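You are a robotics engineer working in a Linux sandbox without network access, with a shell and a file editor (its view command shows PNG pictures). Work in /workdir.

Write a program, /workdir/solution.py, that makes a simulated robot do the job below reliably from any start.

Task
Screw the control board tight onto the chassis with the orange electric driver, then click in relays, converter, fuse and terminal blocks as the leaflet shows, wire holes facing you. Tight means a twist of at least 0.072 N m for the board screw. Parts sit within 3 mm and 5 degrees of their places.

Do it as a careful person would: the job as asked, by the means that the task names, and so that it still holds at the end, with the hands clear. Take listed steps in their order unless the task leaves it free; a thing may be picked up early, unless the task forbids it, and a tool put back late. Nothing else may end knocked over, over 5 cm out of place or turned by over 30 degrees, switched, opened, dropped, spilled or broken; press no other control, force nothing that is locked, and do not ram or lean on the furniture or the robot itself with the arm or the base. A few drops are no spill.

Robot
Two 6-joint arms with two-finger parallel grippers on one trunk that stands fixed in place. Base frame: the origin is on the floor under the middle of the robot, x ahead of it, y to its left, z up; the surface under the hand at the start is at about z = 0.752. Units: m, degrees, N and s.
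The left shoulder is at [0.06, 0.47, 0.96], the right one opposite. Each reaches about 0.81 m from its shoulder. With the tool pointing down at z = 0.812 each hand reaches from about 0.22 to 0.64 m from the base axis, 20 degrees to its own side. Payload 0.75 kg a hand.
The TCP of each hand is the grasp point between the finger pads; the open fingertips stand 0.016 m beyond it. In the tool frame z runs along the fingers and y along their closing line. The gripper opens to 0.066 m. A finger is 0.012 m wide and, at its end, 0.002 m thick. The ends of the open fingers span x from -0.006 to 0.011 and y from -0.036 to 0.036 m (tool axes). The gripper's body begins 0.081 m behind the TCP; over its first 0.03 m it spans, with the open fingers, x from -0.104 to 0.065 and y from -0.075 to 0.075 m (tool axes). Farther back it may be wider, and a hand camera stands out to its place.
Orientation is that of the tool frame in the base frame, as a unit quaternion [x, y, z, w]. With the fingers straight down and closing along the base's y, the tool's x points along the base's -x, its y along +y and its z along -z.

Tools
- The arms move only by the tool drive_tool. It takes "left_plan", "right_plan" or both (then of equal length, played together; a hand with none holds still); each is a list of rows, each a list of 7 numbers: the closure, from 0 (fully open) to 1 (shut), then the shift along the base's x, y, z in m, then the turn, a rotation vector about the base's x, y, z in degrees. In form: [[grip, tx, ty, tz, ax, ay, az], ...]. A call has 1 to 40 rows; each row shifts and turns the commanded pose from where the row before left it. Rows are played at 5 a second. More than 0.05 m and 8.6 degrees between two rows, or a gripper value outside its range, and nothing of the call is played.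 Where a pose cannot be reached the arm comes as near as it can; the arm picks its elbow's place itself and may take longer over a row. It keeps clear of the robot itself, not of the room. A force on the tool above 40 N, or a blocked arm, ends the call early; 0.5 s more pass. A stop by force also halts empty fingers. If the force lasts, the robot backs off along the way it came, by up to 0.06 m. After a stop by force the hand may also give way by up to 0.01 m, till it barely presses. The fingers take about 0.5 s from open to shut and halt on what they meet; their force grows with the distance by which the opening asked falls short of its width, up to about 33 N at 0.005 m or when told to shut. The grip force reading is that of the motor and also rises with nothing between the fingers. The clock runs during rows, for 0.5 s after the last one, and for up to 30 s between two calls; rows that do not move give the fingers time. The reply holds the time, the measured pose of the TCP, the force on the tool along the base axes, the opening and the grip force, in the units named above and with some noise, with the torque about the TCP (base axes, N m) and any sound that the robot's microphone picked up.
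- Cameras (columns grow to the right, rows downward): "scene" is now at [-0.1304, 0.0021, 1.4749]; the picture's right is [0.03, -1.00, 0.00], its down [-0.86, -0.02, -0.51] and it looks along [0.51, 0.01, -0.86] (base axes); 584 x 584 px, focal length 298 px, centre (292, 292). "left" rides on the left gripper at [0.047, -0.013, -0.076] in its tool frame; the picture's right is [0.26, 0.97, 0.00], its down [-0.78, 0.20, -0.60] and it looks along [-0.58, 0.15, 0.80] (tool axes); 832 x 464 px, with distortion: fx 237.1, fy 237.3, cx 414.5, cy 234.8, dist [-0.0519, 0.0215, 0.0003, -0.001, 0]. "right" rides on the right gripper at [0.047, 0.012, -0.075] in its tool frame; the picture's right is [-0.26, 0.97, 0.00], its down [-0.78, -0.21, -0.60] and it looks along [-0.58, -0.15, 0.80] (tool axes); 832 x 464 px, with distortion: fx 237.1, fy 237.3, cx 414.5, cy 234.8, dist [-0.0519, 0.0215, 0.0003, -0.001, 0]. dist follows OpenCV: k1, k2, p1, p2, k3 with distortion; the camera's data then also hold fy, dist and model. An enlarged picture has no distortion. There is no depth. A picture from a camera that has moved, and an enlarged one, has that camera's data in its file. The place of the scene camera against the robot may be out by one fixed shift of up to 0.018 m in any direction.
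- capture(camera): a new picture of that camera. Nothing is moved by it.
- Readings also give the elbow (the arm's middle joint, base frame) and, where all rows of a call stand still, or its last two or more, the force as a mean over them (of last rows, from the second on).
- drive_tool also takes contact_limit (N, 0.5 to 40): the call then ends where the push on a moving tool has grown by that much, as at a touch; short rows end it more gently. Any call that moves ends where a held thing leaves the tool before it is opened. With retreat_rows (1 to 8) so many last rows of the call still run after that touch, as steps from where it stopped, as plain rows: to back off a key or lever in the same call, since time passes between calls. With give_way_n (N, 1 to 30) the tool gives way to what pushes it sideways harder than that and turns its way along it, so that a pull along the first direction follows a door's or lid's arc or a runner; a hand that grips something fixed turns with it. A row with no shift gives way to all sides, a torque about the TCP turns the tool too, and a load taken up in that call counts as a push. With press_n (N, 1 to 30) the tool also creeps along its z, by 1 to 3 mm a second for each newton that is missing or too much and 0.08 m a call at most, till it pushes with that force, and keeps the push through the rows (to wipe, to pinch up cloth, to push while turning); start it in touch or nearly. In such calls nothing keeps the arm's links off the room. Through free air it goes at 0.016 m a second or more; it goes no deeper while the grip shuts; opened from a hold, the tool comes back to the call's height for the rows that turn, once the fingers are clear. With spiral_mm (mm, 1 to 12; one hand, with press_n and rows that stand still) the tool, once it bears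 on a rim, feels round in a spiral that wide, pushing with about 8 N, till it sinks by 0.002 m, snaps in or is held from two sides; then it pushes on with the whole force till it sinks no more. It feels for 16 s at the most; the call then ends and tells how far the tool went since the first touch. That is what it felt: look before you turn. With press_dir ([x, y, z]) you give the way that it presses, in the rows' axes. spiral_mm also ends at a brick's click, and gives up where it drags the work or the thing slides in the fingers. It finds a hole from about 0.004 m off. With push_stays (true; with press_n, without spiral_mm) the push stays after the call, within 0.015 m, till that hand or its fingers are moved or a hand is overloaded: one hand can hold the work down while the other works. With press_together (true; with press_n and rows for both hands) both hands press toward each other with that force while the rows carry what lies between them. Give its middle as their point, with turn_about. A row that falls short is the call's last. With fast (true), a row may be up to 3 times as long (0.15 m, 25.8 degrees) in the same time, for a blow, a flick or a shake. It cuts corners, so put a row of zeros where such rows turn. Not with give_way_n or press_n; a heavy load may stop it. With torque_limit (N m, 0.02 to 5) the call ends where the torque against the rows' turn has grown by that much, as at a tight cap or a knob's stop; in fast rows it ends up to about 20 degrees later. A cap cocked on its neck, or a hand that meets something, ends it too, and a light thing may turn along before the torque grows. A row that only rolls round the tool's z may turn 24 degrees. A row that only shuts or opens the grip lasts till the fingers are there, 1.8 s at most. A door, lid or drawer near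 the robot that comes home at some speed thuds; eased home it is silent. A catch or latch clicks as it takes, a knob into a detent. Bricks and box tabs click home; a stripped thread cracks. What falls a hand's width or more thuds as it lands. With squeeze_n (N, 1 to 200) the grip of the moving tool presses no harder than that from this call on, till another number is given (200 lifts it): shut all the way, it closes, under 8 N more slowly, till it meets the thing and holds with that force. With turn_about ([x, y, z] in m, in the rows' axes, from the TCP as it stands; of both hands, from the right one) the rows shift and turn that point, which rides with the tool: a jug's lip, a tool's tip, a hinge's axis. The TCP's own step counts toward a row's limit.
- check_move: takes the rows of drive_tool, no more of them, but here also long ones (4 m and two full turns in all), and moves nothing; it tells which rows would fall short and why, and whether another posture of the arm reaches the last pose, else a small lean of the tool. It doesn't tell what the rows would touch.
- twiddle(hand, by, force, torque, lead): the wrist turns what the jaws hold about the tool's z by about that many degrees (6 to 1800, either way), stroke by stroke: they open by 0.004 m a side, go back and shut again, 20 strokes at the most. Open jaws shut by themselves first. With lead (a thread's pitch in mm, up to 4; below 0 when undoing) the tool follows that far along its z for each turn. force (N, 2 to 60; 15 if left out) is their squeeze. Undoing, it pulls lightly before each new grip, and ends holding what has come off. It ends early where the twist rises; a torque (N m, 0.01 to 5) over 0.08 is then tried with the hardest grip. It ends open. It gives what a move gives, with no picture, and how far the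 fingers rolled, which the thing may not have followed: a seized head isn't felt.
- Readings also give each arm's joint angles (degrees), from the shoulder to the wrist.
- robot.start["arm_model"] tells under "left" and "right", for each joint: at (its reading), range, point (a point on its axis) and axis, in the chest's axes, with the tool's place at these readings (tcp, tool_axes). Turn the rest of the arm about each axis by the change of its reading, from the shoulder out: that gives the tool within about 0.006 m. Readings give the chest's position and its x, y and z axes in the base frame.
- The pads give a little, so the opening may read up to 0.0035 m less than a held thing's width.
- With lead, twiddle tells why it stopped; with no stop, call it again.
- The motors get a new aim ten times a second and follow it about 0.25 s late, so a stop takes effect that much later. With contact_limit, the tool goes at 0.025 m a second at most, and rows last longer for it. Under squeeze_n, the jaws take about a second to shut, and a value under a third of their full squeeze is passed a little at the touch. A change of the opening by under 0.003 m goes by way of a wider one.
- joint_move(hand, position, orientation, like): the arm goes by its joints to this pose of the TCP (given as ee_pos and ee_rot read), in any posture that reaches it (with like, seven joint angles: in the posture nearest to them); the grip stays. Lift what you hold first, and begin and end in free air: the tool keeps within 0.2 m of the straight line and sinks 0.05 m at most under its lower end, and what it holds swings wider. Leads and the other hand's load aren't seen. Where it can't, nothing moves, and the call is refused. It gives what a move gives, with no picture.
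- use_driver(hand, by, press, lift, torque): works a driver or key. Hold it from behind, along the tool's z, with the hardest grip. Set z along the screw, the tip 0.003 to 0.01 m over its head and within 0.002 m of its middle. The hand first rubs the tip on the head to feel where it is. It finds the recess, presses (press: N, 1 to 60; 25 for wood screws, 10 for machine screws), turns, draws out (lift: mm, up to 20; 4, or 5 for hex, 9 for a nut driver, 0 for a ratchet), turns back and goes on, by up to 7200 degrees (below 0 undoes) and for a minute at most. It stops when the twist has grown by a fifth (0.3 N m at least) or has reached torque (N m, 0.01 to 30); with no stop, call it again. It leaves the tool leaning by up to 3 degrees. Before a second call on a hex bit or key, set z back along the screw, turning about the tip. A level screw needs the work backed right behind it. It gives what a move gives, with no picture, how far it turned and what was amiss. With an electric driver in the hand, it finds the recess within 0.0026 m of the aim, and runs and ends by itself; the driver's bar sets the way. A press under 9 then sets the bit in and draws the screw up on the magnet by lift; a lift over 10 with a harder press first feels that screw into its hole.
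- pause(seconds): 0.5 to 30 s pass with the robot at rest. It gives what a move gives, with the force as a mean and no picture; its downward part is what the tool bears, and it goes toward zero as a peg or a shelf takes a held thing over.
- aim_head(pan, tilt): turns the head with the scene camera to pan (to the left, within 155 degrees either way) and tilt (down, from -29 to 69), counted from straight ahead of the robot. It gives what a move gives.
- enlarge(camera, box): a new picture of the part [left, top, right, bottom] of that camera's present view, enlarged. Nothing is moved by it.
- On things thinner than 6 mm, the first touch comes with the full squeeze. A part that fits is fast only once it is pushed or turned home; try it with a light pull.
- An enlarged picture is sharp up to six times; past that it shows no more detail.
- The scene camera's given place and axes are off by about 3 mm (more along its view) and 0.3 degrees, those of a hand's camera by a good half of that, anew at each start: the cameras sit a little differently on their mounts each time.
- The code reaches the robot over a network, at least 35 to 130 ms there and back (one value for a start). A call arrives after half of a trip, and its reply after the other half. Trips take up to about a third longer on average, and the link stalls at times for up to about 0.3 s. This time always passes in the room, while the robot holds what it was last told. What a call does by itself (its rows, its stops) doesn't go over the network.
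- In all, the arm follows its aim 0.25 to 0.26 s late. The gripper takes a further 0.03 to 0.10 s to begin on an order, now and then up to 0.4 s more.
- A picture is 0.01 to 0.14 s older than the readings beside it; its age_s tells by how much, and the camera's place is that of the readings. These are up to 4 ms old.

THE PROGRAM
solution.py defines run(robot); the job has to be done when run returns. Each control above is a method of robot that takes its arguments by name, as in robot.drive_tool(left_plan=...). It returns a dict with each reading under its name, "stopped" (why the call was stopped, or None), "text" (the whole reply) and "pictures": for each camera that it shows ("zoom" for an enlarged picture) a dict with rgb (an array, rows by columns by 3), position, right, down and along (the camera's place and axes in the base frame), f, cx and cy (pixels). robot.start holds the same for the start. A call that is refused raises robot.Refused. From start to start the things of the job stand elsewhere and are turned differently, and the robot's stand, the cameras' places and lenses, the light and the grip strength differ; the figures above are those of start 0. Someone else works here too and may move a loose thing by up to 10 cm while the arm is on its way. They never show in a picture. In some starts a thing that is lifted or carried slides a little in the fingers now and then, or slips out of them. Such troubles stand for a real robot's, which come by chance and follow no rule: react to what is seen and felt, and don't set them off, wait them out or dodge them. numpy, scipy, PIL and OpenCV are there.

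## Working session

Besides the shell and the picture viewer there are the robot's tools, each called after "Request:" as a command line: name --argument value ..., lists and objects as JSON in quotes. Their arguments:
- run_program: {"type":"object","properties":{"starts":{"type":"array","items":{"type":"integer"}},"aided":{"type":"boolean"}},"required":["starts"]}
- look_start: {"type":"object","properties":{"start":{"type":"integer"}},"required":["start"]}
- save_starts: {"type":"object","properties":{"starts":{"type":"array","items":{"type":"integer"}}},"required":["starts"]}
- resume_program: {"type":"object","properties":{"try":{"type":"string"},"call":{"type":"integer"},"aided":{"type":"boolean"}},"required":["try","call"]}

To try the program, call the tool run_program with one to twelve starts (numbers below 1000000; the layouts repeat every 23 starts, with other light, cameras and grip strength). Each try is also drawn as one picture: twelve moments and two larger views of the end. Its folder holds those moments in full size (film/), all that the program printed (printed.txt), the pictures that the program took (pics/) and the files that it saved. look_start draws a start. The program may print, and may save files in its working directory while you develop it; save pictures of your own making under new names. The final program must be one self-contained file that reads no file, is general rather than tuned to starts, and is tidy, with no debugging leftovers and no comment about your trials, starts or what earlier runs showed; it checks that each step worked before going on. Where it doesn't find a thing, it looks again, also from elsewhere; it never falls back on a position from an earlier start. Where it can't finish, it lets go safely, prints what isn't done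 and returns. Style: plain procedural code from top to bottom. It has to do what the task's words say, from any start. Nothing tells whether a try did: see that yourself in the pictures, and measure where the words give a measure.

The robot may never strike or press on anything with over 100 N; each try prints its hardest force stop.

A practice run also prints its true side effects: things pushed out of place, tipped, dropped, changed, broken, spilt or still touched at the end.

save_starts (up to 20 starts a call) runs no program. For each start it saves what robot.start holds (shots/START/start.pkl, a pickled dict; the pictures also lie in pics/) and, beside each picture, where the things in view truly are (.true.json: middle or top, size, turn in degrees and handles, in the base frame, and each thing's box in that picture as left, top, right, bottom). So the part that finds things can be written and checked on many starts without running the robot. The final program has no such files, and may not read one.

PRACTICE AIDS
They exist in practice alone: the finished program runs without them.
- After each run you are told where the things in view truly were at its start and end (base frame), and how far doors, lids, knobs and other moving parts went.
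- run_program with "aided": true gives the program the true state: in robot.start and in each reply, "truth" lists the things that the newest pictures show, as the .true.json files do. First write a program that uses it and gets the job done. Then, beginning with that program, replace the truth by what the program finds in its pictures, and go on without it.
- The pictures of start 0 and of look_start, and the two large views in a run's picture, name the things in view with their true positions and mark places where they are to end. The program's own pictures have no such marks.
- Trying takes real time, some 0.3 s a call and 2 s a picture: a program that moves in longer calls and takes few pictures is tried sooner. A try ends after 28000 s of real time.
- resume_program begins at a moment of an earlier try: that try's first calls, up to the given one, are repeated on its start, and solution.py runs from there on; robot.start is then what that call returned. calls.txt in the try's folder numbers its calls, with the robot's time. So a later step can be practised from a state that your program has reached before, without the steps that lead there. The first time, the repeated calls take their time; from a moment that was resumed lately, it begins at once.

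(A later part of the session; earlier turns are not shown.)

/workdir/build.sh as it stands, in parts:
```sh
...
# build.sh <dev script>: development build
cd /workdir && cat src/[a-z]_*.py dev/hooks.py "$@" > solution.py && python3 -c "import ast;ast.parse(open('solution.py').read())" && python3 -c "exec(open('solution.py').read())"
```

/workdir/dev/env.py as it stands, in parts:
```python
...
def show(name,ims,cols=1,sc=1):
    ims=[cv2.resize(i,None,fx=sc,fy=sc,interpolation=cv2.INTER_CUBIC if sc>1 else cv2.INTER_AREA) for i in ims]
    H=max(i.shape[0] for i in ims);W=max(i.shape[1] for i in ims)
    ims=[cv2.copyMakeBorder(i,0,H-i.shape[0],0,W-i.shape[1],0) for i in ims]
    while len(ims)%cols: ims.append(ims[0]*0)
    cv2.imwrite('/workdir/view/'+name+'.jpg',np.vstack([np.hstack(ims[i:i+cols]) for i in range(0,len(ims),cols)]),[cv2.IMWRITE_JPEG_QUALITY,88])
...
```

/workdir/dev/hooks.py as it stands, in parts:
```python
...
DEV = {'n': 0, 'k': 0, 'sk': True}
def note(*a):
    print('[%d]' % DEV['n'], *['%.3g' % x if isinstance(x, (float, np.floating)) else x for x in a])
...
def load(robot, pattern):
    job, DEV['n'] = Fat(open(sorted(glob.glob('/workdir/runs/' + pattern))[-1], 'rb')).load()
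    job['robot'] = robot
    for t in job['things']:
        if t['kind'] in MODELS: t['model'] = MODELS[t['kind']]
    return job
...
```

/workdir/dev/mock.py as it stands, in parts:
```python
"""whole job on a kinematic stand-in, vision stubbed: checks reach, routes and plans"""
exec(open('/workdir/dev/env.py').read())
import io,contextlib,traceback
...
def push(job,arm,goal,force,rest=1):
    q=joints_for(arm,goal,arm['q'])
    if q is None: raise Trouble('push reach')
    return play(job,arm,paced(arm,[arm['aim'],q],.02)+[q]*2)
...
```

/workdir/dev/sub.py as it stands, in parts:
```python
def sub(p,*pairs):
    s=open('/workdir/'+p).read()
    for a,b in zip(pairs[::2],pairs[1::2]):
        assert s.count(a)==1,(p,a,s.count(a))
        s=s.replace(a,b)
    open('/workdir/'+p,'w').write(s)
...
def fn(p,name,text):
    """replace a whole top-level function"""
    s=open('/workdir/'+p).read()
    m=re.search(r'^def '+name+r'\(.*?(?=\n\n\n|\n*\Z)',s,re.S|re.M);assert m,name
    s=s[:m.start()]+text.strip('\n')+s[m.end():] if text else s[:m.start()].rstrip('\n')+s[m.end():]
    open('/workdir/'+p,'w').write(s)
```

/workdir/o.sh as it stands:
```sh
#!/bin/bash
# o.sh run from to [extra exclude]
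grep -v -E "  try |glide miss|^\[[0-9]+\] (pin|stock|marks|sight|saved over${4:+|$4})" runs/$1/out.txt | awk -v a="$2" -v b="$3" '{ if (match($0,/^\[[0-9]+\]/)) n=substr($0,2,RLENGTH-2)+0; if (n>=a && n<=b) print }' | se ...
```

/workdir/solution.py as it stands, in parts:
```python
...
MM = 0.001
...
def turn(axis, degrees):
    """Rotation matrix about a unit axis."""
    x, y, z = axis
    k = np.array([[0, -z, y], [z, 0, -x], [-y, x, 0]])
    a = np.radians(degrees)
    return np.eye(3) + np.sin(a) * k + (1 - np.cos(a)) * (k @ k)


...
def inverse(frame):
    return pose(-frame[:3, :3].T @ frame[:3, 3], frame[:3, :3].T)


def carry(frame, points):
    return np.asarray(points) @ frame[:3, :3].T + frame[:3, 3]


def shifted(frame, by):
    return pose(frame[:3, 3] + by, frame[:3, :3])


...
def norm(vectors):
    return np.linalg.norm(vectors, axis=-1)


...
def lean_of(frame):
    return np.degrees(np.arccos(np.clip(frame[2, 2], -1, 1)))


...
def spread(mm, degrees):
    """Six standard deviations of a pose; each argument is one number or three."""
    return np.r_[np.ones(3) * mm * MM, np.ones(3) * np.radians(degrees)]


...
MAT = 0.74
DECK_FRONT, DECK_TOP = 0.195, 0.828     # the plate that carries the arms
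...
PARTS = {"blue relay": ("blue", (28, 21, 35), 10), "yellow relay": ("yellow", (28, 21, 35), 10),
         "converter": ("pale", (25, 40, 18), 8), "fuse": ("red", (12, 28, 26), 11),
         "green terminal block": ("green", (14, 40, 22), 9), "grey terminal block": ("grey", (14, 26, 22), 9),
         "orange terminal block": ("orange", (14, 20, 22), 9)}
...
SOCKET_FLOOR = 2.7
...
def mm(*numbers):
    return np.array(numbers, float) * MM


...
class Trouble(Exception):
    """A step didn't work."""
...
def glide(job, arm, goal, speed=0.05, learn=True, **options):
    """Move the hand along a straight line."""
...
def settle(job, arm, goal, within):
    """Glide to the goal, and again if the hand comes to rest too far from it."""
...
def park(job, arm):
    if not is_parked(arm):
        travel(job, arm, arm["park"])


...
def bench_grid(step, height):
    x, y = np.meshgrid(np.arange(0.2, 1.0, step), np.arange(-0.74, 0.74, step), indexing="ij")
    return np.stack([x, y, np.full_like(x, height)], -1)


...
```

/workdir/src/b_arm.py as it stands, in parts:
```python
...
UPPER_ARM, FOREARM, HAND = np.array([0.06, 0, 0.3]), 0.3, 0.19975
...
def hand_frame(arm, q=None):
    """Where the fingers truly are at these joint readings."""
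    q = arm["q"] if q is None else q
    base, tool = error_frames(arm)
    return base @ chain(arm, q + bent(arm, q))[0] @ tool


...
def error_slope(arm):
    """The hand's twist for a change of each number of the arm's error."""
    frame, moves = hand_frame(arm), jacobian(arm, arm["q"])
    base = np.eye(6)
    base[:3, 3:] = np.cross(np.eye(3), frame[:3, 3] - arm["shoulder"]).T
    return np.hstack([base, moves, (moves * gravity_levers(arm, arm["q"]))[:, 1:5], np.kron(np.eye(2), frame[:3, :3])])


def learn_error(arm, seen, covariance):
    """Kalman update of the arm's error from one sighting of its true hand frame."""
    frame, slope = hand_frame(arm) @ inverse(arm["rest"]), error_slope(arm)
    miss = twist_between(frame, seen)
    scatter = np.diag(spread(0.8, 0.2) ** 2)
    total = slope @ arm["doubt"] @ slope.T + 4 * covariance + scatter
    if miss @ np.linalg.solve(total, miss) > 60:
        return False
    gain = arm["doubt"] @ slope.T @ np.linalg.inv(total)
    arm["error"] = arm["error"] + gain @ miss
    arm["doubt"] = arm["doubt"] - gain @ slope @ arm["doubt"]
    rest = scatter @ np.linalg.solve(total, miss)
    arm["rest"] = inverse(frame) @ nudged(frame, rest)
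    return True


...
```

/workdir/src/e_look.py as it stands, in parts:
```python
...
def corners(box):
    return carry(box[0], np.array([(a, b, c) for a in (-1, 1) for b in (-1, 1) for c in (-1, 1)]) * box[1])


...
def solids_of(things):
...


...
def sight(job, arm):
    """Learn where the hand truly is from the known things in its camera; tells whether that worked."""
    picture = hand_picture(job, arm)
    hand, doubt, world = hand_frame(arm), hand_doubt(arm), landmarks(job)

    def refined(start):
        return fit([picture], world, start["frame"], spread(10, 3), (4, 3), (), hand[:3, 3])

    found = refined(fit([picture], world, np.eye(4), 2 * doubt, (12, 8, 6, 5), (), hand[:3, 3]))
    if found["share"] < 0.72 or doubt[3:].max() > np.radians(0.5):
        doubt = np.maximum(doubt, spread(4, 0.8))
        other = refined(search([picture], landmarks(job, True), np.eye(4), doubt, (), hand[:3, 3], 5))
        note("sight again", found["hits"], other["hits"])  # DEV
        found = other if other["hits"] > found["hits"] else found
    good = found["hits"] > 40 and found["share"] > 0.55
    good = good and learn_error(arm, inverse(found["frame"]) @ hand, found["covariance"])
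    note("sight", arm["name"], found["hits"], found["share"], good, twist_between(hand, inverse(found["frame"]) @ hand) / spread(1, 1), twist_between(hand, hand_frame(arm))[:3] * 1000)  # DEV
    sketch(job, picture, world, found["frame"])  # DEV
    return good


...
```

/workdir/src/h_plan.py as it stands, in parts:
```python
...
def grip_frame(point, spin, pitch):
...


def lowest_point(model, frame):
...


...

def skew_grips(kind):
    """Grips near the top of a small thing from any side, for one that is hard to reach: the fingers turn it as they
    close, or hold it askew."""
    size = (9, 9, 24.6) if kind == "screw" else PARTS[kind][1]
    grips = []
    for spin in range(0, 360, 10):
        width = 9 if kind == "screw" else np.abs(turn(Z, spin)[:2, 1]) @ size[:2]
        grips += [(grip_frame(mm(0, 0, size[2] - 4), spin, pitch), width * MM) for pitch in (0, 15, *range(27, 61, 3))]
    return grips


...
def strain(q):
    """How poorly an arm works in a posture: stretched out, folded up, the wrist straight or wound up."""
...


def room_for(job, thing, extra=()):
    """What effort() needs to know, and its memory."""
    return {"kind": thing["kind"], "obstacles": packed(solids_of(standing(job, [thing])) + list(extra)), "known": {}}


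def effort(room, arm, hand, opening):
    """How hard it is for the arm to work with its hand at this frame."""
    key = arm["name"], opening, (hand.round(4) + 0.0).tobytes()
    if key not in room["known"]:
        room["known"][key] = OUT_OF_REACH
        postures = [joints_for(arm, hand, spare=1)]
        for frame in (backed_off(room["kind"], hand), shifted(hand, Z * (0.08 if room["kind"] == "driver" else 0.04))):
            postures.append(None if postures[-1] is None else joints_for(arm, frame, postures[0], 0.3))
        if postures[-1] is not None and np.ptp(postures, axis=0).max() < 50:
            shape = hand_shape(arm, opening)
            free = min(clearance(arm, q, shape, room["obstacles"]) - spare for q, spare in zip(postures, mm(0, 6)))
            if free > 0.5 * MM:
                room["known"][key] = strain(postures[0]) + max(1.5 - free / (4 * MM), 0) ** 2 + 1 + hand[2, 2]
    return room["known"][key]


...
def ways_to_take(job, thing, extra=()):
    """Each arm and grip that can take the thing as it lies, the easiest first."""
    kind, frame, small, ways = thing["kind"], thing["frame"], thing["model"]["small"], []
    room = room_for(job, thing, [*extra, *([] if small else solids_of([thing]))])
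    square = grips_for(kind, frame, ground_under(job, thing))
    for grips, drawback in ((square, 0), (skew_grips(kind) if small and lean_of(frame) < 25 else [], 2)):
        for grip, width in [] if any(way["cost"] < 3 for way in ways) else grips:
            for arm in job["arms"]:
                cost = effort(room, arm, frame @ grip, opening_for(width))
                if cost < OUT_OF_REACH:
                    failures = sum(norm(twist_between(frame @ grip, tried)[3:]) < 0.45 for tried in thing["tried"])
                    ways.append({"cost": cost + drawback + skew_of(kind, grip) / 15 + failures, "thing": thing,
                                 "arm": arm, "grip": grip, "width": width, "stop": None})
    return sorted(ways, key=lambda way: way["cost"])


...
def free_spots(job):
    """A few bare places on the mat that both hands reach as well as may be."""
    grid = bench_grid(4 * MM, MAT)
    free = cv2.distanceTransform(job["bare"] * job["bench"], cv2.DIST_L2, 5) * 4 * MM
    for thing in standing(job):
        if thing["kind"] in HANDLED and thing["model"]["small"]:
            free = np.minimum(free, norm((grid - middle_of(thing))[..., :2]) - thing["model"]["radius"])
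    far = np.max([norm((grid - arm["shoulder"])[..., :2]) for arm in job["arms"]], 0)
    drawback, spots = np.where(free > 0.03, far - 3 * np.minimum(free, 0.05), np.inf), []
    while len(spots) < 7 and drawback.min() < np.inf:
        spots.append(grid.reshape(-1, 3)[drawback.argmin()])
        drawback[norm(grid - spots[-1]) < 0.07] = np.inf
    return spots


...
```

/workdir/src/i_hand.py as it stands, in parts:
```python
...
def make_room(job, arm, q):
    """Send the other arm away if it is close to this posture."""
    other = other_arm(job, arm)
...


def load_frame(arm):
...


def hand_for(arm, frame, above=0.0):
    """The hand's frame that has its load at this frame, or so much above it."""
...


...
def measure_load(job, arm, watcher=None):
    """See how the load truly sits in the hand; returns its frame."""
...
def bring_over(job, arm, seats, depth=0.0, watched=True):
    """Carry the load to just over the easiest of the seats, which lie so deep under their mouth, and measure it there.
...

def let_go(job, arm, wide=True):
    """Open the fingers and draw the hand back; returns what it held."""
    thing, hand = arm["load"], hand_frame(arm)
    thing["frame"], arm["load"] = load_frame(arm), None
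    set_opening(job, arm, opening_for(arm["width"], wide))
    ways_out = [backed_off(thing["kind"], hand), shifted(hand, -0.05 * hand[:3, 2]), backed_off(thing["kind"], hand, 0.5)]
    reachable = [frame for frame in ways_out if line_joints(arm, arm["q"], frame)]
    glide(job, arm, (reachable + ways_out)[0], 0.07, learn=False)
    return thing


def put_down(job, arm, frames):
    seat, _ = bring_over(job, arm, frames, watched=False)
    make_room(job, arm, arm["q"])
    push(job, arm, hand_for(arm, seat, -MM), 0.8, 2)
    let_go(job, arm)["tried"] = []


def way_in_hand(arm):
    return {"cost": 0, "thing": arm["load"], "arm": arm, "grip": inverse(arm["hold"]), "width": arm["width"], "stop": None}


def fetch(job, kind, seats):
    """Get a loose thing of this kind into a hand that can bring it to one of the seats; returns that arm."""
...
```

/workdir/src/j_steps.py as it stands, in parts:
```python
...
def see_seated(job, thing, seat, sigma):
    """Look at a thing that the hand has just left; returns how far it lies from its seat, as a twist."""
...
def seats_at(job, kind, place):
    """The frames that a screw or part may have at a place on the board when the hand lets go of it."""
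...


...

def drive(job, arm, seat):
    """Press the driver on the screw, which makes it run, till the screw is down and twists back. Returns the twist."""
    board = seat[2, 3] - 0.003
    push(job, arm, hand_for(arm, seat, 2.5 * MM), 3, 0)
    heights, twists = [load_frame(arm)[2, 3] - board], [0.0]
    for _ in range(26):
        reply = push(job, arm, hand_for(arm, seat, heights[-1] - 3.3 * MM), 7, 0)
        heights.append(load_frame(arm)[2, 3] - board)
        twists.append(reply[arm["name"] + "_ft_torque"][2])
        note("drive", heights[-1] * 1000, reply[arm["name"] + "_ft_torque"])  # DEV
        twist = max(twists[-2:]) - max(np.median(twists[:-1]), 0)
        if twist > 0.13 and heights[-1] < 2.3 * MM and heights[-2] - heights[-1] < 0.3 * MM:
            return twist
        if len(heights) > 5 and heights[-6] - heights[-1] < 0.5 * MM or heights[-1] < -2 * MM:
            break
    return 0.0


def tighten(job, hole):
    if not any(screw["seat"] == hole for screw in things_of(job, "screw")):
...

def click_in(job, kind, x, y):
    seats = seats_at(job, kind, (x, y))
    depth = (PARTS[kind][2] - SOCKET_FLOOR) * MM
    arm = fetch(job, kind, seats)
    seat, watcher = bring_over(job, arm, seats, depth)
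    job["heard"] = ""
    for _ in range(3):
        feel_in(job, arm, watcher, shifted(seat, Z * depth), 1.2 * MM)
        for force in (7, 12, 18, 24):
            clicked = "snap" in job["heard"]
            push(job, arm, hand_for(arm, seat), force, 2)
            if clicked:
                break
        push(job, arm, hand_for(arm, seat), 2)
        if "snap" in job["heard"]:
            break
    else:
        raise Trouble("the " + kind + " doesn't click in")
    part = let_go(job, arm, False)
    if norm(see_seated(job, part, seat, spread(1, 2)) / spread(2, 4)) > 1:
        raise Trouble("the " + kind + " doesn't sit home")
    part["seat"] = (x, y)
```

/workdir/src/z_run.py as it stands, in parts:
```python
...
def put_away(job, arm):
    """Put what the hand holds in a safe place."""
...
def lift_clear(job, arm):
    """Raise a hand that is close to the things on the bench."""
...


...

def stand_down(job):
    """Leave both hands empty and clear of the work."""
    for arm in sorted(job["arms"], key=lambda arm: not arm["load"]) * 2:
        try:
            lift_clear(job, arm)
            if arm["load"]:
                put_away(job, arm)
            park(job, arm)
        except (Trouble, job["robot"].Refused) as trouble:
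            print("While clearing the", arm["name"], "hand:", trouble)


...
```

```bash
cd /workdir && cat > /tmp/ed.py <<'E'
import sys; sys.path.insert(0,'/workdir/dev')
from sub import *
sub('src/b_arm.py','''    frame, slope = hand_frame(arm) @ inverse(arm["rest"]), error_slope(arm)''','''    frame, slope = hand_frame(dict(arm, rest=np.eye(4))), error_slope(arm)''')
sub('src/e_look.py','if found["share"] < 0.72 or doubt','if found["share"] < 0.65 or doubt','found["share"] > 0.55\n','found["share"] > 0.5\n')
sub('src/h_plan.py','''def room_for(job''','''def crowding(hand):
    """How much a hand at this frame crowds the robot's own body, which the arm won't do."""
    axis = hand[:3, 3] - np.outer(np.linspace(0, HAND, 9), hand[:3, 2])
    return max((0.06 - norm(np.maximum(axis[:, ::2] - [DECK_FRONT, DECK_TOP], 0)).min()) / 0.006, 0) ** 2


def room_for(job''','''                room["known"][key] = strain(postures[0]) + max(1.5 - free / (4 * MM), 0) ** 2 + 1 + hand[2, 2]''',
'''                narrow = max(1.5 - free / (4 * MM), 0) ** 2 + crowding(hand)
                room["known"][key] = strain(postures[0]) + narrow + 1 + hand[2, 2]''',
'''    drawback, spots = np.where(free > 0.03, far - 3 * np.minimum(free, 0.05), np.inf), []
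''','''    far += 3 * np.maximum(DECK_FRONT + 0.14 - grid[..., 0], 0)
    drawback, spots = np.where(free > 0.03, far - 3 * np.minimum(free, 0.05), np.inf), []
''','''(skew_grips(kind) if small and lean_of(frame) < 25 else [], 2)''','''(skew_grips(thing) if small else [], 2)''')
fn('src/h_plan.py','skew_grips','''
def skew_grips(thing):
    """Grips near the top of a small thing from any side, for one that is hard to reach: the fingers turn it as they
    close, or hold it askew."""
    frame, screw = thing["frame"], thing["kind"] == "screw"
    points = corners(solids_of([thing])[0])
    top = carry(frame, mm(0, 0, 20.6)) if screw else np.r_[points.mean(0)[:2], points[:, 2].max() - 4 * MM]
    level = frame[:2, np.abs(frame[2, :3]).argmin()]
    grips = []
    for spin in np.arange(0, 360, 10) + np.degrees(np.arctan2(level[1], level[0])):
        width = 9 * MM if screw else np.ptp(points @ turn(Z, spin)[:, 1])
        grips += [(inverse(frame) @ grip_frame(top, spin, pitch), width) for pitch in (0, 15, *range(27, 61, 3))]
    return [] if screw and lean_of(frame) > 25 else grips
''')
fn('src/i_hand.py','put_down','''
def put_down(job, arm, frames):
    seat, _ = bring_over(job, arm, frames, watched=False)
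    make_room(job, arm, arm["q"])
    push(job, arm, hand_for(arm, seat, -MM), 0.8, 2)
    if (load_frame(arm) - seat)[2, 3] > 6 * MM:
        job["bare"][norm(bench_grid(4 * MM, seat[2, 3]) - seat[:3, 3]) < 0.03] = 0
        raise Trouble("the " + arm["load"]["kind"] + " doesn't come down to the bench there")
    let_go(job, arm)["tried"] = []
''')
sub('src/i_hand.py','''def let_go(job''','''def stir_in(job, arm, watcher, mouth):
    """Bear down on a socket with the part and stir, till it sinks in."""
    for x, y in ((0, 0), (0, 0), (1.5, 0), (-1.5, 0), (0, 1.5), (0, -1.5)):
        target = shifted(mouth, mm(x, y, 0))
        settle(job, arm, hand_for(arm, target, 0.004), 1.5 * MM)
        push(job, arm, hand_for(arm, target, -2.5 * MM), 6, 2, 3.5 * MM)
        note("stir", x, y, (load_frame(arm) - mouth)[:3, 3] * 1000)  # DEV
        if (load_frame(arm) - mouth)[2, 3] < -1.8 * MM or has_clicked(job):
            return
        glide(job, arm, hand_for(arm, mouth, 0.008), learn=False)
        measure_load(job, arm, watcher)
    raise Trouble("the " + arm["load"]["kind"] + " doesn't go in")


def has_clicked(job):
    """Whether a part has been heard to snap in, and not to pop out again."""
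    return job["heard"].rfind("snap") > job["heard"].rfind("pop")


def let_go(job''')
fn('src/j_steps.py','click_in','''
def click_in(job, kind, x, y):
    seats = seats_at(job, kind, (x, y))
    depth = (PARTS[kind][2] - SOCKET_FLOOR) * MM
    arm = fetch(job, kind, seats)
    seat, watcher = bring_over(job, arm, seats, depth)
    job["heard"] = ""
    for _ in range(3):
        stir_in(job, arm, watcher, shifted(seat, Z * depth))
        for force, stir in ((11, 0), (14, 2.5), (19, 0), (24, 2.5)):
            push(job, arm, hand_for(arm, seat), force, 2, stir * MM)
            if has_clicked(job):
                break
        push(job, arm, hand_for(arm, seat), 2)
        if has_clicked(job):
            break
        glide(job, arm, hand_for(arm, seat, depth + 0.008), learn=False)
        measure_load(job, arm, watcher)
    else:
        raise Trouble("the " + kind + " doesn't click in")
    part = let_go(job, arm, False)
    if norm(see_seated(job, part, seat, spread(1, 2)) / spread(2, 4)) > 1 or not has_clicked(job):
        raise Trouble("the " + kind + " doesn't sit home")
    part["seat"], part["frame"] = (x, y), seat
''')
fn('src/j_steps.py','drive','''
def drive(job, arm, seat):
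    """Press the driver on the screw, which makes it run, till the screw is down, has twisted back and sinks no more.
    Returns that twist, or 0."""
    board = seat[2, 3] - 0.003
    push(job, arm, hand_for(arm, seat, 2.5 * MM), 3, 0)
    heights, twists = [load_frame(arm)[2, 3] - board], [0.0]
    for count in range(28):
        reply = push(job, arm, hand_for(arm, seat, heights[-1] - 3.3 * MM), 7, 0)
        heights.append(load_frame(arm)[2, 3] - board)
        twists.append(reply[arm["name"] + "_ft_torque"][2])
        note("drive", heights[-1] * 1000, reply[arm["name"] + "_ft_torque"])  # DEV
        twist = max(twists[-5:-1]) - np.clip(np.median(twists), 0, 0.07)
        if count > 1 and twist > 0.13 and heights[-1] < 2.3 * MM and heights[-3] - heights[-1] < 0.4 * MM:
            return twist
        if count > 4 and heights[-7] - heights[-1] < 0.5 * MM or heights[-1] < -2 * MM:
            break
    return 0.0
''')
sub('src/z_run.py','''def stand_down(job):
    """Leave both hands empty and clear of the work."""
    for arm in sorted(job["arms"], key=lambda arm: not arm["load"]) * 2:
        try:
            lift_clear(job, arm)
            if arm["load"]:
                put_away(job, arm)
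            park(job, arm)
        except (Trouble, job["robot"].Refused) as trouble:
            print("While clearing the", arm["name"], "hand:", trouble)
''','''def set_down_here(job, arm):
    """Lower the load till it touches whatever is under it, and let go."""
    height = lowest_point(arm["load"]["model"], load_frame(arm)) - MAT
    glide(job, arm, shifted(hand_frame(arm), -Z * height), 0.02, learn=False, contact_limit=8)
    let_go(job, arm)


def stand_down(job):
    """Leave both hands empty and clear of the work."""
    for unload in (put_away, put_away, set_down_here):
        for arm in sorted(job["arms"], key=lambda arm: not arm["load"]):
            try:
                lift_clear(job, arm)
                if arm["load"]:
                    unload(job, arm)
                park(job, arm)
            except (Trouble, job["robot"].Refused) as trouble:
                print("While clearing the", arm["name"], "hand:", trouble)
''')
sub('dev/hooks.py',"""    job['robot'] = robot
""","""    job['robot'] = robot
    for a in job['arms']: a['rest'][:3, :3] = Rotation.from_matrix(a['rest'][:3, :3]).as_matrix()
""")
E
python3 /tmp/ed.py; cat > final.sh <<'E'
#!/bin/bash
cd /workdir && cat src/[a-z]_*.py | grep -v '# DEV$' > solution.py && python3 -c "exec(open('solution.py').read())" && wc -l solution.py && awk 'length>120{print FILENAME": "FNR": "length}' solution.py
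E
chmod +x final.sh; ./final.sh; ./build.sh dev/full.py; sed -n 1,200p dev/mock.py | head -60
```

```text
2344 solution.py
solution.py: 595: 122
solution.py: 599: 125
solution.py: 881: 123
solution.py: 1373: 123
solution.py: 1384: 125
solution.py: 1617: 122
solution.py: 1676: 122
solution.py: 1894: 122
solution.py: 1911: 123
solution.py: 2082: 128
solution.py: 2272: 121
solution.py: 2280: 121
"""whole job on a kinematic stand-in, vision stubbed: checks reach, routes and plans"""
exec(open('/workdir/dev/env.py').read())
import io,contextlib,traceback
NAMES={'white converter':'converter','red fuse carrier':'fuse','board screw':'screw','control board':'board','control chassis':'chassis','electric cross screwdriver':'driver'}
class Mock:
    class Refused(Exception): pass
    def __init__(s,start): s.start=start;s.r={'t':0};s.rows=0;s.calls=0
def truth_of(s):
    T={}
    for c in ['scene','left','right']:
        for t in json.load(open(f'/workdir/shots/{s}/pics/000_{c}.true.json'))['things']:
            if 'centre' in t: T[t['name'],tuple(t['centre'])]=t
    return list(T.values())
def make(s):
    robot=Mock(pickle.load(open(f'/workdir/shots/{s}/start.pkl','rb')));job=new_job(robot);rng=np.random.default_rng(s+int(os.environ.get('SEED',0))*100)
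    job['things'][0]['model']={'solids':[solid(0*Z,(3,3,MAT))]}
    for t in truth_of(s):
        k=NAMES.get(t['name'],t['name'])
        L=[x for x in things_of(job,k) if x['frame'] is None]
        if not L: continue
        z={'board':.7616,'chassis':.752,'driver':.746}.get(k,t['foot_top_z'][0])
        f=upright([*t['centre'][:2],z],t['yaw']+90)
        if k=='screw' and t['tilt']>45: f=upright([*t['centre'][:2],z+.004],rng.uniform(0,360))@pose(rotation=turn(Y,82))@pose(-Z*.012)
        L[0]['frame']=f;L[0]['marks']=np.ones(2)
    c,d=things_of(job,'chassis')[0],things_of(job,'driver')[0]
    if c['frame'] is None: c['frame']=pose(d['frame'][:3,3]+mm(-141,288,6))
    d['frame']=pose(c['frame'][:3,3]+mm(145.5,-288,-6))
    things_of(job,'holder')[0]['frame']=pose(d['frame'][:3,3]+mm(0,-43,-6))
    things_of(job,'leaflet')[0]['frame']=pose(c['frame'][:3,3]+mm(255,40,-12))
    things_of(job,'board rest')[0]['frame']=shifted(things_of(job,'board')[0]['frame'],-Z*.0216)
    for i,x in enumerate(things_of(job,'screw')):
        if x['frame'] is None: x['frame']=upright(c['frame'][:3,3]+mm(-150+20*i,-230-75*i,-2),rng.uniform(0,360))@pose(rotation=turn(Y,82))@pose(-Z*.012)
    for x in job['things']:
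        if x['frame'] is None and x['kind'] in PARTS: x['frame']=upright(c['frame'][:3,3]+mm(-50,-500,-12),20);x['marks']=np.ones(2)
    g=bench_grid(.004,MAT+.003);job['bench']=np.uint8((g[...,0]>c['frame'][0,3]-.2)&(np.abs(g[...,1]-c['frame'][1,3])<.65))
    job['bare']=np.uint8(np.min([distances(g.reshape(-1,3),packed([b]))[0] for b in solids_of(standing(job)[1:])],0).reshape(g.shape[:2])>.004)
    for a in job['arms']:
        a['error']=rng.normal(size=len(ERROR_SIGMA))*ERROR_SIGMA*.6;a['q']=a['park'].copy();a['aim']=a['q'].copy();a['in step']=True
    return job
WORST=[]
def play(job,arm,aims,grips=None,**o):
    r=job['robot'];r.rows+=len(aims);r.calls+=1
    for a in aims:
        st=twist_between(chain(arm,arm['aim'])[0],chain(arm,a)[0]);assert norm(st[:3])<.05 and np.degrees(norm(st[3:]))<8.6,st
        arm['aim']=np.array(a)
    if grips: arm['grip']=grips[-1]
    arm['q']=arm['aim'].copy();arm['opening']=arm['width'] if arm['grip']==1 else (1-arm['grip'])*.066
    job['heard']='snap'
    return {'stopped':None}
def lag(a,q,w): return np.zeros(6)
def push(job,arm,goal,force,rest=1):
    q=joints_for(arm,goal,arm['q'])
    if q is None: raise Trouble('push reach')
    return play(job,arm,paced(arm,[arm['aim'],q],.02)+[q]*2)
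def drive(job,arm,seat): push(job,arm,hand_for(arm,seat),3);note('drive q',arm['name'],arm['q']);return .4
def sight(job,arm): return True
def survey(job):
    for a in job['arms']: park(job,a)
def look_closely(job,arm,thing): return None
def hand_picture(*a,**k): return None
```

Request:
run_program --starts '[46,49,52,55]' --aided true

```text
start 46: the program ran to its end; ended at 1092 s after 814 calls; force stops 0; side effects: none; picture: runs/025_start46/film.png
truly, at the start (base frame, m): control board middle [0.374, 0.239, 0.775], turned -86.0 degrees; board screw middle [0.487, -0.31, 0.75], turned 18.0 degrees; board screw middle [0.313, -0.168, 0.75], turned 0.0 degrees; board screw middle [0.329, -0.235, 0.75], turned 98.0 degrees; board screw middle [0.499, -0.431, 0.75], turned 150.0 degrees; blue relay middle [0.425, 0.432, 0.757], turned 49.0 degrees; yellow relay middle [0.588, 0.327, 0.761], turned -63.0 degrees; yellow relay middle [0.499, 0.501, 0.757], turned -95.0 degrees; blue relay middle [0.273, -0.005, 0.757], turned 63.0 degrees; white converter middle [0.594, 0.108, 0.749], turned 131.0 degrees; red fuse carrier middle [0.702, 0.248, 0.753], turned -32.0 degrees; grey terminal block middle [0.561, -0.081, 0.751], turned -171.0 degrees; green terminal block middle [0.376, -0.221, 0.751], turned 4.0 degrees; orange terminal block middle [0.589, -0.192, 0.751], turned -65.0 degrees; control chassis middle [0.43, -0.05, 0.765], turned -90.0 degrees; electric cross screwdriver middle [0.574, -0.338, 0.899], turned -90.0 degrees
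truly, at the end (base frame, m): control board middle [0.43, -0.05, 0.785], turned -90.0 degrees; board screw middle [0.367, 0.05, 0.766], turned -84.0 degrees; board screw middle [0.367, -0.15, 0.766], turned -23.0 degrees; board screw middle [0.493, 0.05, 0.766], turned 34.0 degrees; board screw middle [0.493, -0.15, 0.766], turned -69.0 degrees; blue relay middle [0.478, -0.106, 0.792], turned 90.0 degrees; yellow relay middle [0.478, -0.069, 0.792], turned -90.0 degrees; yellow relay middle [0.478, -0.031, 0.792], turned -89.0 degrees; blue relay middle [0.478, 0.006, 0.792], turned 90.0 degrees; white converter middle [0.428, 0.008, 0.784], turned 90.0 degrees; red fuse carrier middle [0.428, -0.105, 0.787], turned -90.0 degrees; grey terminal block middle [0.373, -0.056, 0.786], turned -90.0 degrees; green terminal block middle [0.373, -0.002, 0.786], turned -90.0 degrees; orange terminal block middle [0.373, -0.102, 0.786], turned -90.0 degrees; cross screwdriver middle [0.575, -0.424, 0.841], turned -90.0 degrees
truly, parts that move: way bar (green end pushed in: it drives in; red: o slides from -5 (shut) to 5 (open) mm: 5 at the start, 5 to 5 on the way, 5 at the end; electric cross screwdriver shaft turns from 0 (shut) to 360 (open) degrees: -0 at the start, -15390.2 to -0 on the way, -15390.2 at the end
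done 23 of 23
While trying to put the driver back: the driver doesn't go down its holder
While trying to click in the orange terminal block at (-57, -52.2): the orange terminal block doesn't click in

start 49: the program ran to its end; ended at 306 s after 253 calls; force stops 0; side effects: none; picture: runs/025_start49/film.png
truly, at the start (base frame, m): control board middle [0.393, 0.322, 0.775], turned -92.0 degrees; board screw middle [0.29, 0.099, 0.75], turned -83.0 degrees; board screw middle [0.395, -0.486, 0.75], turned -31.0 degrees; board screw middle [0.304, -0.357, 0.75], turned -3.0 degrees; board screw middle [0.391, -0.434, 0.75], turned -54.0 degrees; blue relay middle [0.604, 0.318, 0.761], turned 101.0 degrees; yellow relay middle [0.626, 0.09, 0.757], turned -141.0 degrees; yellow relay middle [0.457, 0.462, 0.757], turned 89.0 degrees; blue relay middle [0.549, 0.365, 0.761], turned 28.0 degrees; white converter middle [0.698, 0.191, 0.749], turned 34.0 degrees; red fuse carrier middle [0.592, 0.515, 0.753], turned -117.0 degrees; grey terminal block middle [0.328, -0.05, 0.751], turned 106.0 degrees; green terminal block middle [0.548, -0.383, 0.751], turned -69.0 degrees; orange terminal block middle [0.508, -0.179, 0.751], turned -85.0 degrees; control chassis middle [0.48, 0.0, 0.765], turned -90.0 degrees; electric cross screwdriver middle [0.624, -0.288, 0.899], turned -90.0 degrees
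truly, at the end (base frame, m): control board middle [0.48, 0.0, 0.785], turned -90.0 degrees; board screw middle [0.29, 0.099, 0.75], turned -83.0 degrees; board screw middle [0.543, -0.1, 0.77], turned 86.0 degrees; blue relay middle [0.604, 0.318, 0.761], turned 101.0 degrees; yellow relay middle [0.626, 0.09, 0.757], turned -141.0 degrees; yellow relay middle [0.457, 0.462, 0.757], turned 89.0 degrees; blue relay middle [0.549, 0.365, 0.761], turned 28.0 degrees; white converter middle [0.698, 0.191, 0.749], turned 34.0 degrees; red fuse carrier middle [0.592, 0.515, 0.753], turned -117.0 degrees; grey terminal block middle [0.328, -0.05, 0.751], turned 106.0 degrees; green terminal block middle [0.548, -0.383, 0.751], turned -69.0 degrees; orange terminal block middle [0.508, -0.179, 0.751], turned -85.0 degrees
truly, parts that move: way bar (green end pushed in: it drives in; red: o slides from -5 (shut) to 5 (open) mm: 5 at the start, 5 to 5 on the way, 5 at the end; electric cross screwdriver shaft turns from 0 (shut) to 360 (open) degrees: -0 at the start, -0 to -0 on the way, -0 at the end
done 8 of 23
While trying to set a screw at (-63, -100): no hand can bring it to its place
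While trying to set a screw at (-63, -100): no hand can bring it to its place
While trying to set a screw at (-63, -100): no hand can bring it to its place
While trying to set a screw at (-63, -100): no hand can bring it to its place
While trying to set a screw at (-63, -100): no hand can bring it to its place
While trying to set a screw at (-63, -100): no hand can bring it to its place

start 52: the program ran to its end; ended at 1012 s after 735 calls; force stops 0; side effects: none; picture: runs/025_start52/film.png
truly, at the start (base frame, m): control board middle [0.465, 0.232, 0.775], turned -97.0 degrees; board screw middle [0.364, -0.508, 0.75], turned 18.0 degrees; board screw middle [0.405, -0.221, 0.75], turned 98.0 degrees; board screw middle [0.359, -0.195, 0.75], turned -163.0 degrees; board screw middle [0.394, -0.13, 0.75], turned 165.0 degrees; blue relay middle [0.658, 0.322, 0.761], turned -52.0 degrees; yellow relay middle [0.382, -0.035, 0.757], turned 12.0 degrees; yellow relay middle [0.653, 0.243, 0.761], turned -70.0 degrees; blue relay middle [0.609, 0.379, 0.761], turned 96.0 degrees; white converter middle [0.509, 0.414, 0.749], turned 178.0 degrees; red fuse carrier middle [0.673, 0.171, 0.757], turned -134.0 degrees; grey terminal block middle [0.546, -0.56, 0.751], turned 161.0 degrees; green terminal block middle [0.434, -0.425, 0.751], turned 116.0 degrees; orange terminal block middle [0.451, -0.245, 0.751], turned -78.0 degrees; control chassis middle [0.53, -0.05, 0.765], turned -90.0 degrees; terminal tray middle [0.515, -0.37, 0.744], turned -90.0 degrees
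truly, at the end (base frame, m): control board middle [0.529, -0.051, 0.785], turned -90.0 degrees; board screw middle [0.467, -0.15, 0.766], turned -61.0 degrees; board screw middle [0.467, 0.05, 0.766], turned 71.0 degrees; board screw middle [0.593, -0.15, 0.766], turned 43.0 degrees; board screw middle [0.593, 0.05, 0.766], turned 57.0 degrees; blue relay middle [0.577, -0.107, 0.792], turned -90.0 degrees; yellow relay middle [0.577, -0.031, 0.792], turned -90.0 degrees; yellow relay middle [0.577, -0.07, 0.792], turned 89.0 degrees; blue relay middle [0.577, 0.005, 0.792], turned 90.0 degrees; white converter middle [0.527, 0.007, 0.784], turned 89.0 degrees; red fuse carrier middle [0.527, -0.106, 0.787], turned 91.0 degrees; grey terminal block middle [0.472, -0.057, 0.786], turned -90.0 degrees; green terminal block middle [0.472, -0.003, 0.786], turned -90.0 degrees; orange terminal block middle [0.472, -0.103, 0.786], turned -90.0 degrees
truly, parts that move: way bar (green end pushed in: it drives in; red: o slides from -5 (shut) to 5 (open) mm: 5 at the start, 5 to 5 on the way, 5 at the end; electric cross screwdriver shaft turns from 0 (shut) to 360 (open) degrees: -0 at the start, -12715.6 to -0 on the way, -12715.6 at the end
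done 23 of 23
While trying to put the driver back: the right arm was stopped on its way
While trying to put the driver back: the right arm was stopped on its way
While trying to put the driver back: the right arm was stopped on its way
While trying to put the driver back: the right arm was stopped on its way
While trying to put the driver back: the right arm was stopped on its way
While trying to click in the yellow relay at (48.3, 19): the yellow relay isn't where it was seen

start 55: the program ran to its end; ended at 393 s after 340 calls; force stops 0; side effects: none; picture: runs/025_start55/film.png
truly, at the start (base frame, m): control board middle [0.415, 0.41, 0.775], turned -90.0 degrees; board screw middle [0.469, -0.272, 0.754], turned -120.0 degrees; board screw middle [0.347, 0.252, 0.75], turned 98.0 degrees; board screw middle [0.362, -0.014, 0.75], turned -87.0 degrees; blue relay middle [0.625, 0.187, 0.757], turned -25.0 degrees; yellow relay middle [0.298, 0.35, 0.757], turned -61.0 degrees; yellow relay middle [0.427, 0.27, 0.757], turned 101.0 degrees; blue relay middle [0.577, 0.506, 0.761], turned 149.0 degrees; white converter middle [0.655, 0.386, 0.753], turned 139.0 degrees; red fuse carrier middle [0.473, 0.554, 0.753], turned -61.0 degrees; grey terminal block middle [0.339, -0.255, 0.751], turned -162.0 degrees; green terminal block middle [0.363, -0.315, 0.751], turned -142.0 degrees; orange terminal block middle [0.39, -0.404, 0.751], turned 27.0 degrees; electric cross screwdriver middle [0.624, -0.188, 0.899], turned -90.0 degrees; control chassis middle [0.48, 0.1, 0.765], turned -90.0 degrees; terminal tray middle [0.465, -0.22, 0.744], turned -90.0 degrees
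truly, at the end (base frame, m): control board middle [0.415, 0.41, 0.775], turned -90.0 degrees; board screw middle [0.347, 0.252, 0.75], turned 98.0 degrees; blue relay middle [0.625, 0.187, 0.757], turned -25.0 degrees; yellow relay middle [0.298, 0.35, 0.757], turned -61.0 degrees; yellow relay middle [0.427, 0.27, 0.757], turned 101.0 degrees; blue relay middle [0.577, 0.506, 0.761], turned 149.0 degrees; white converter middle [0.655, 0.386, 0.753], turned 139.0 degrees; red fuse carrier middle [0.473, 0.554, 0.753], turned -61.0 degrees; grey terminal block middle [0.339, -0.255, 0.751], turned -162.0 degrees; green terminal block middle [0.363, -0.315, 0.751], turned -142.0 degrees; orange terminal block middle [0.39, -0.404, 0.751], turned 27.0 degrees
truly, parts that move: way bar (green end pushed in: it drives in; red: o slides from -5 (shut) to 5 (open) mm: 5 at the start, 5 to 5 on the way, 5 at the end
done 4 of 23
While trying to seat the board: no board is to be seen
While trying to seat the board: no board is to be seen
While trying to seat the board: no board is to be seen
While trying to seat the board: no board is to be seen
While trying to seat the board: no board is to be seen
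While trying to seat the board: no board is to be seen
```

```bash
cd /workdir; grep -E "saved step|While|tight" runs/025_start46/out.txt | cut -c1-110 | awk '{printf "%s | ", $0} END{print ""}' | sed 's/saved step//g'; echo; grep -E "try board |found board" runs/025_start55/out.txt | head -8; echo; ./o.sh 025_start49 170 215 'push|dab|deeper'
```

```text
[17] 01 t=10 cpu=7 | [27] 02 t=33 cpu=9 | [38] 03 t=54 cpu=11 | [38] 04 t=54 cpu=14 | [70] 05 t=91 cpu=21 | [99] 06 t=133 cpu=26 | [128] 07 t=175 cpu=30 | [155] 08 t=218 cpu=33 | [191] 09 t=260 cpu=36 | [191] STEP 9 tighten the screw at (-63, -100) | The screw at (-63, -100) is tight: it twists back with 0.25 N m. | [248] 10 t=329 cpu=43 | [248] STEP 10 tighten the screw at (63, -100) | The screw at (63, -100) is tight: it twists back with 0.31 N m. | [278] 11 t=362 cpu=45 | [278] STEP 11 tighten the screw at (-63, 100) | The screw at (-63, 100) is tight: it twists back with 0.3 N m. | [324] 12 t=418 cpu=48 | [324] STEP 12 tighten the screw at (63, 100) | The screw at (63, 100) is tight: it twists back with 0.31 N m. | [376] 13 t=480 cpu=51 | While trying to put the driver back: the driver doesn't go down its holder | [449] 14 t=554 cpu=56 | [476] 15 t=591 cpu=59 | [500] 16 t=625 cpu=60 | [525] 17 t=656 cpu=61 | [575] 18 t=730 cpu=65 | [604] 19 t=773 cpu=67 | [637] 20 t=817 cpu=70 | [670] 21 t=870 cpu=73 | [702] 22 t=917 cpu=76 | While trying to click in the orange terminal block at (-57, -52.2): the orange terminal block doesn't click in | [812] 23 t=1082 cpu=83 | 

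[15]   try board [0.38 0.31 0.76] 221 0.352 0.699
[15]   try board rest [ 0.84 -0.12  0.75] 36 0.333 0.666
[15]   try board rest [ 0.39 -0.55  0.75] 38 0.362 0.692
[15]   try board rest [0.38 0.3  0.75] 44 0.407 0.736
[15]   try board rest [0.39 0.3  0.75] 45 0.417 0.745
[46]   try board [0.37 0.31 0.76] 189 0.303 0.65
[46]   try board rest [ 0.38 -0.55  0.75] 39 0.371 0.701
[46]   try board rest [ 0.39 -0.55  0.75] 39 0.371 0.701

[172] close screw 44 61 1.6 [0.1 1.25 -0.12 -0.2 -0.04 -0.03]
[174] near 94 0.718 0.714 [-0.15 0.44 0.72 -0.58 -0.16 0.02]
[176] opening 7.7 9 [-0.08 0.82 -0.25 -0.13 -0.19 0.52]
[185] load 48 0.658 [1.39 0.08 -0.68 -0.95 -2.17 0.14] tip [0.76 0.37 -0.53]
[196] seated screw 43 0.537 [-0.76 0.15 -4.86 -0.38 -0.46 -0.07]
[196] ring False
[196] ring False
[196] ring False
[196] saved step08 t=282 cpu=34
[196] STEP 8 set a screw at (-63, -100)
While trying to set a screw at (-63, -100): no hand can bring it to its place
[196] saved trouble t=282 cpu=34
While trying to set a screw at (-63, -100): no hand can bring it to its place
[209] saved trouble t=293 cpu=36
While trying to set a screw at (-63, -100): no hand can bring it to its place
```

```bash
cd /workdir && python3 - <<'E'
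exec(open('/workdir/dev/env.py').read())
a=sorted(glob.glob('runs/025_start55/survey_*.jpg'))[0];b=sorted(glob.glob('runs/025_start49/survey_*.jpg'))[-1]
show('a',[cv2.imread(f) for f in (a,b)],1,0.62)
E
```

```text
(no output)
```

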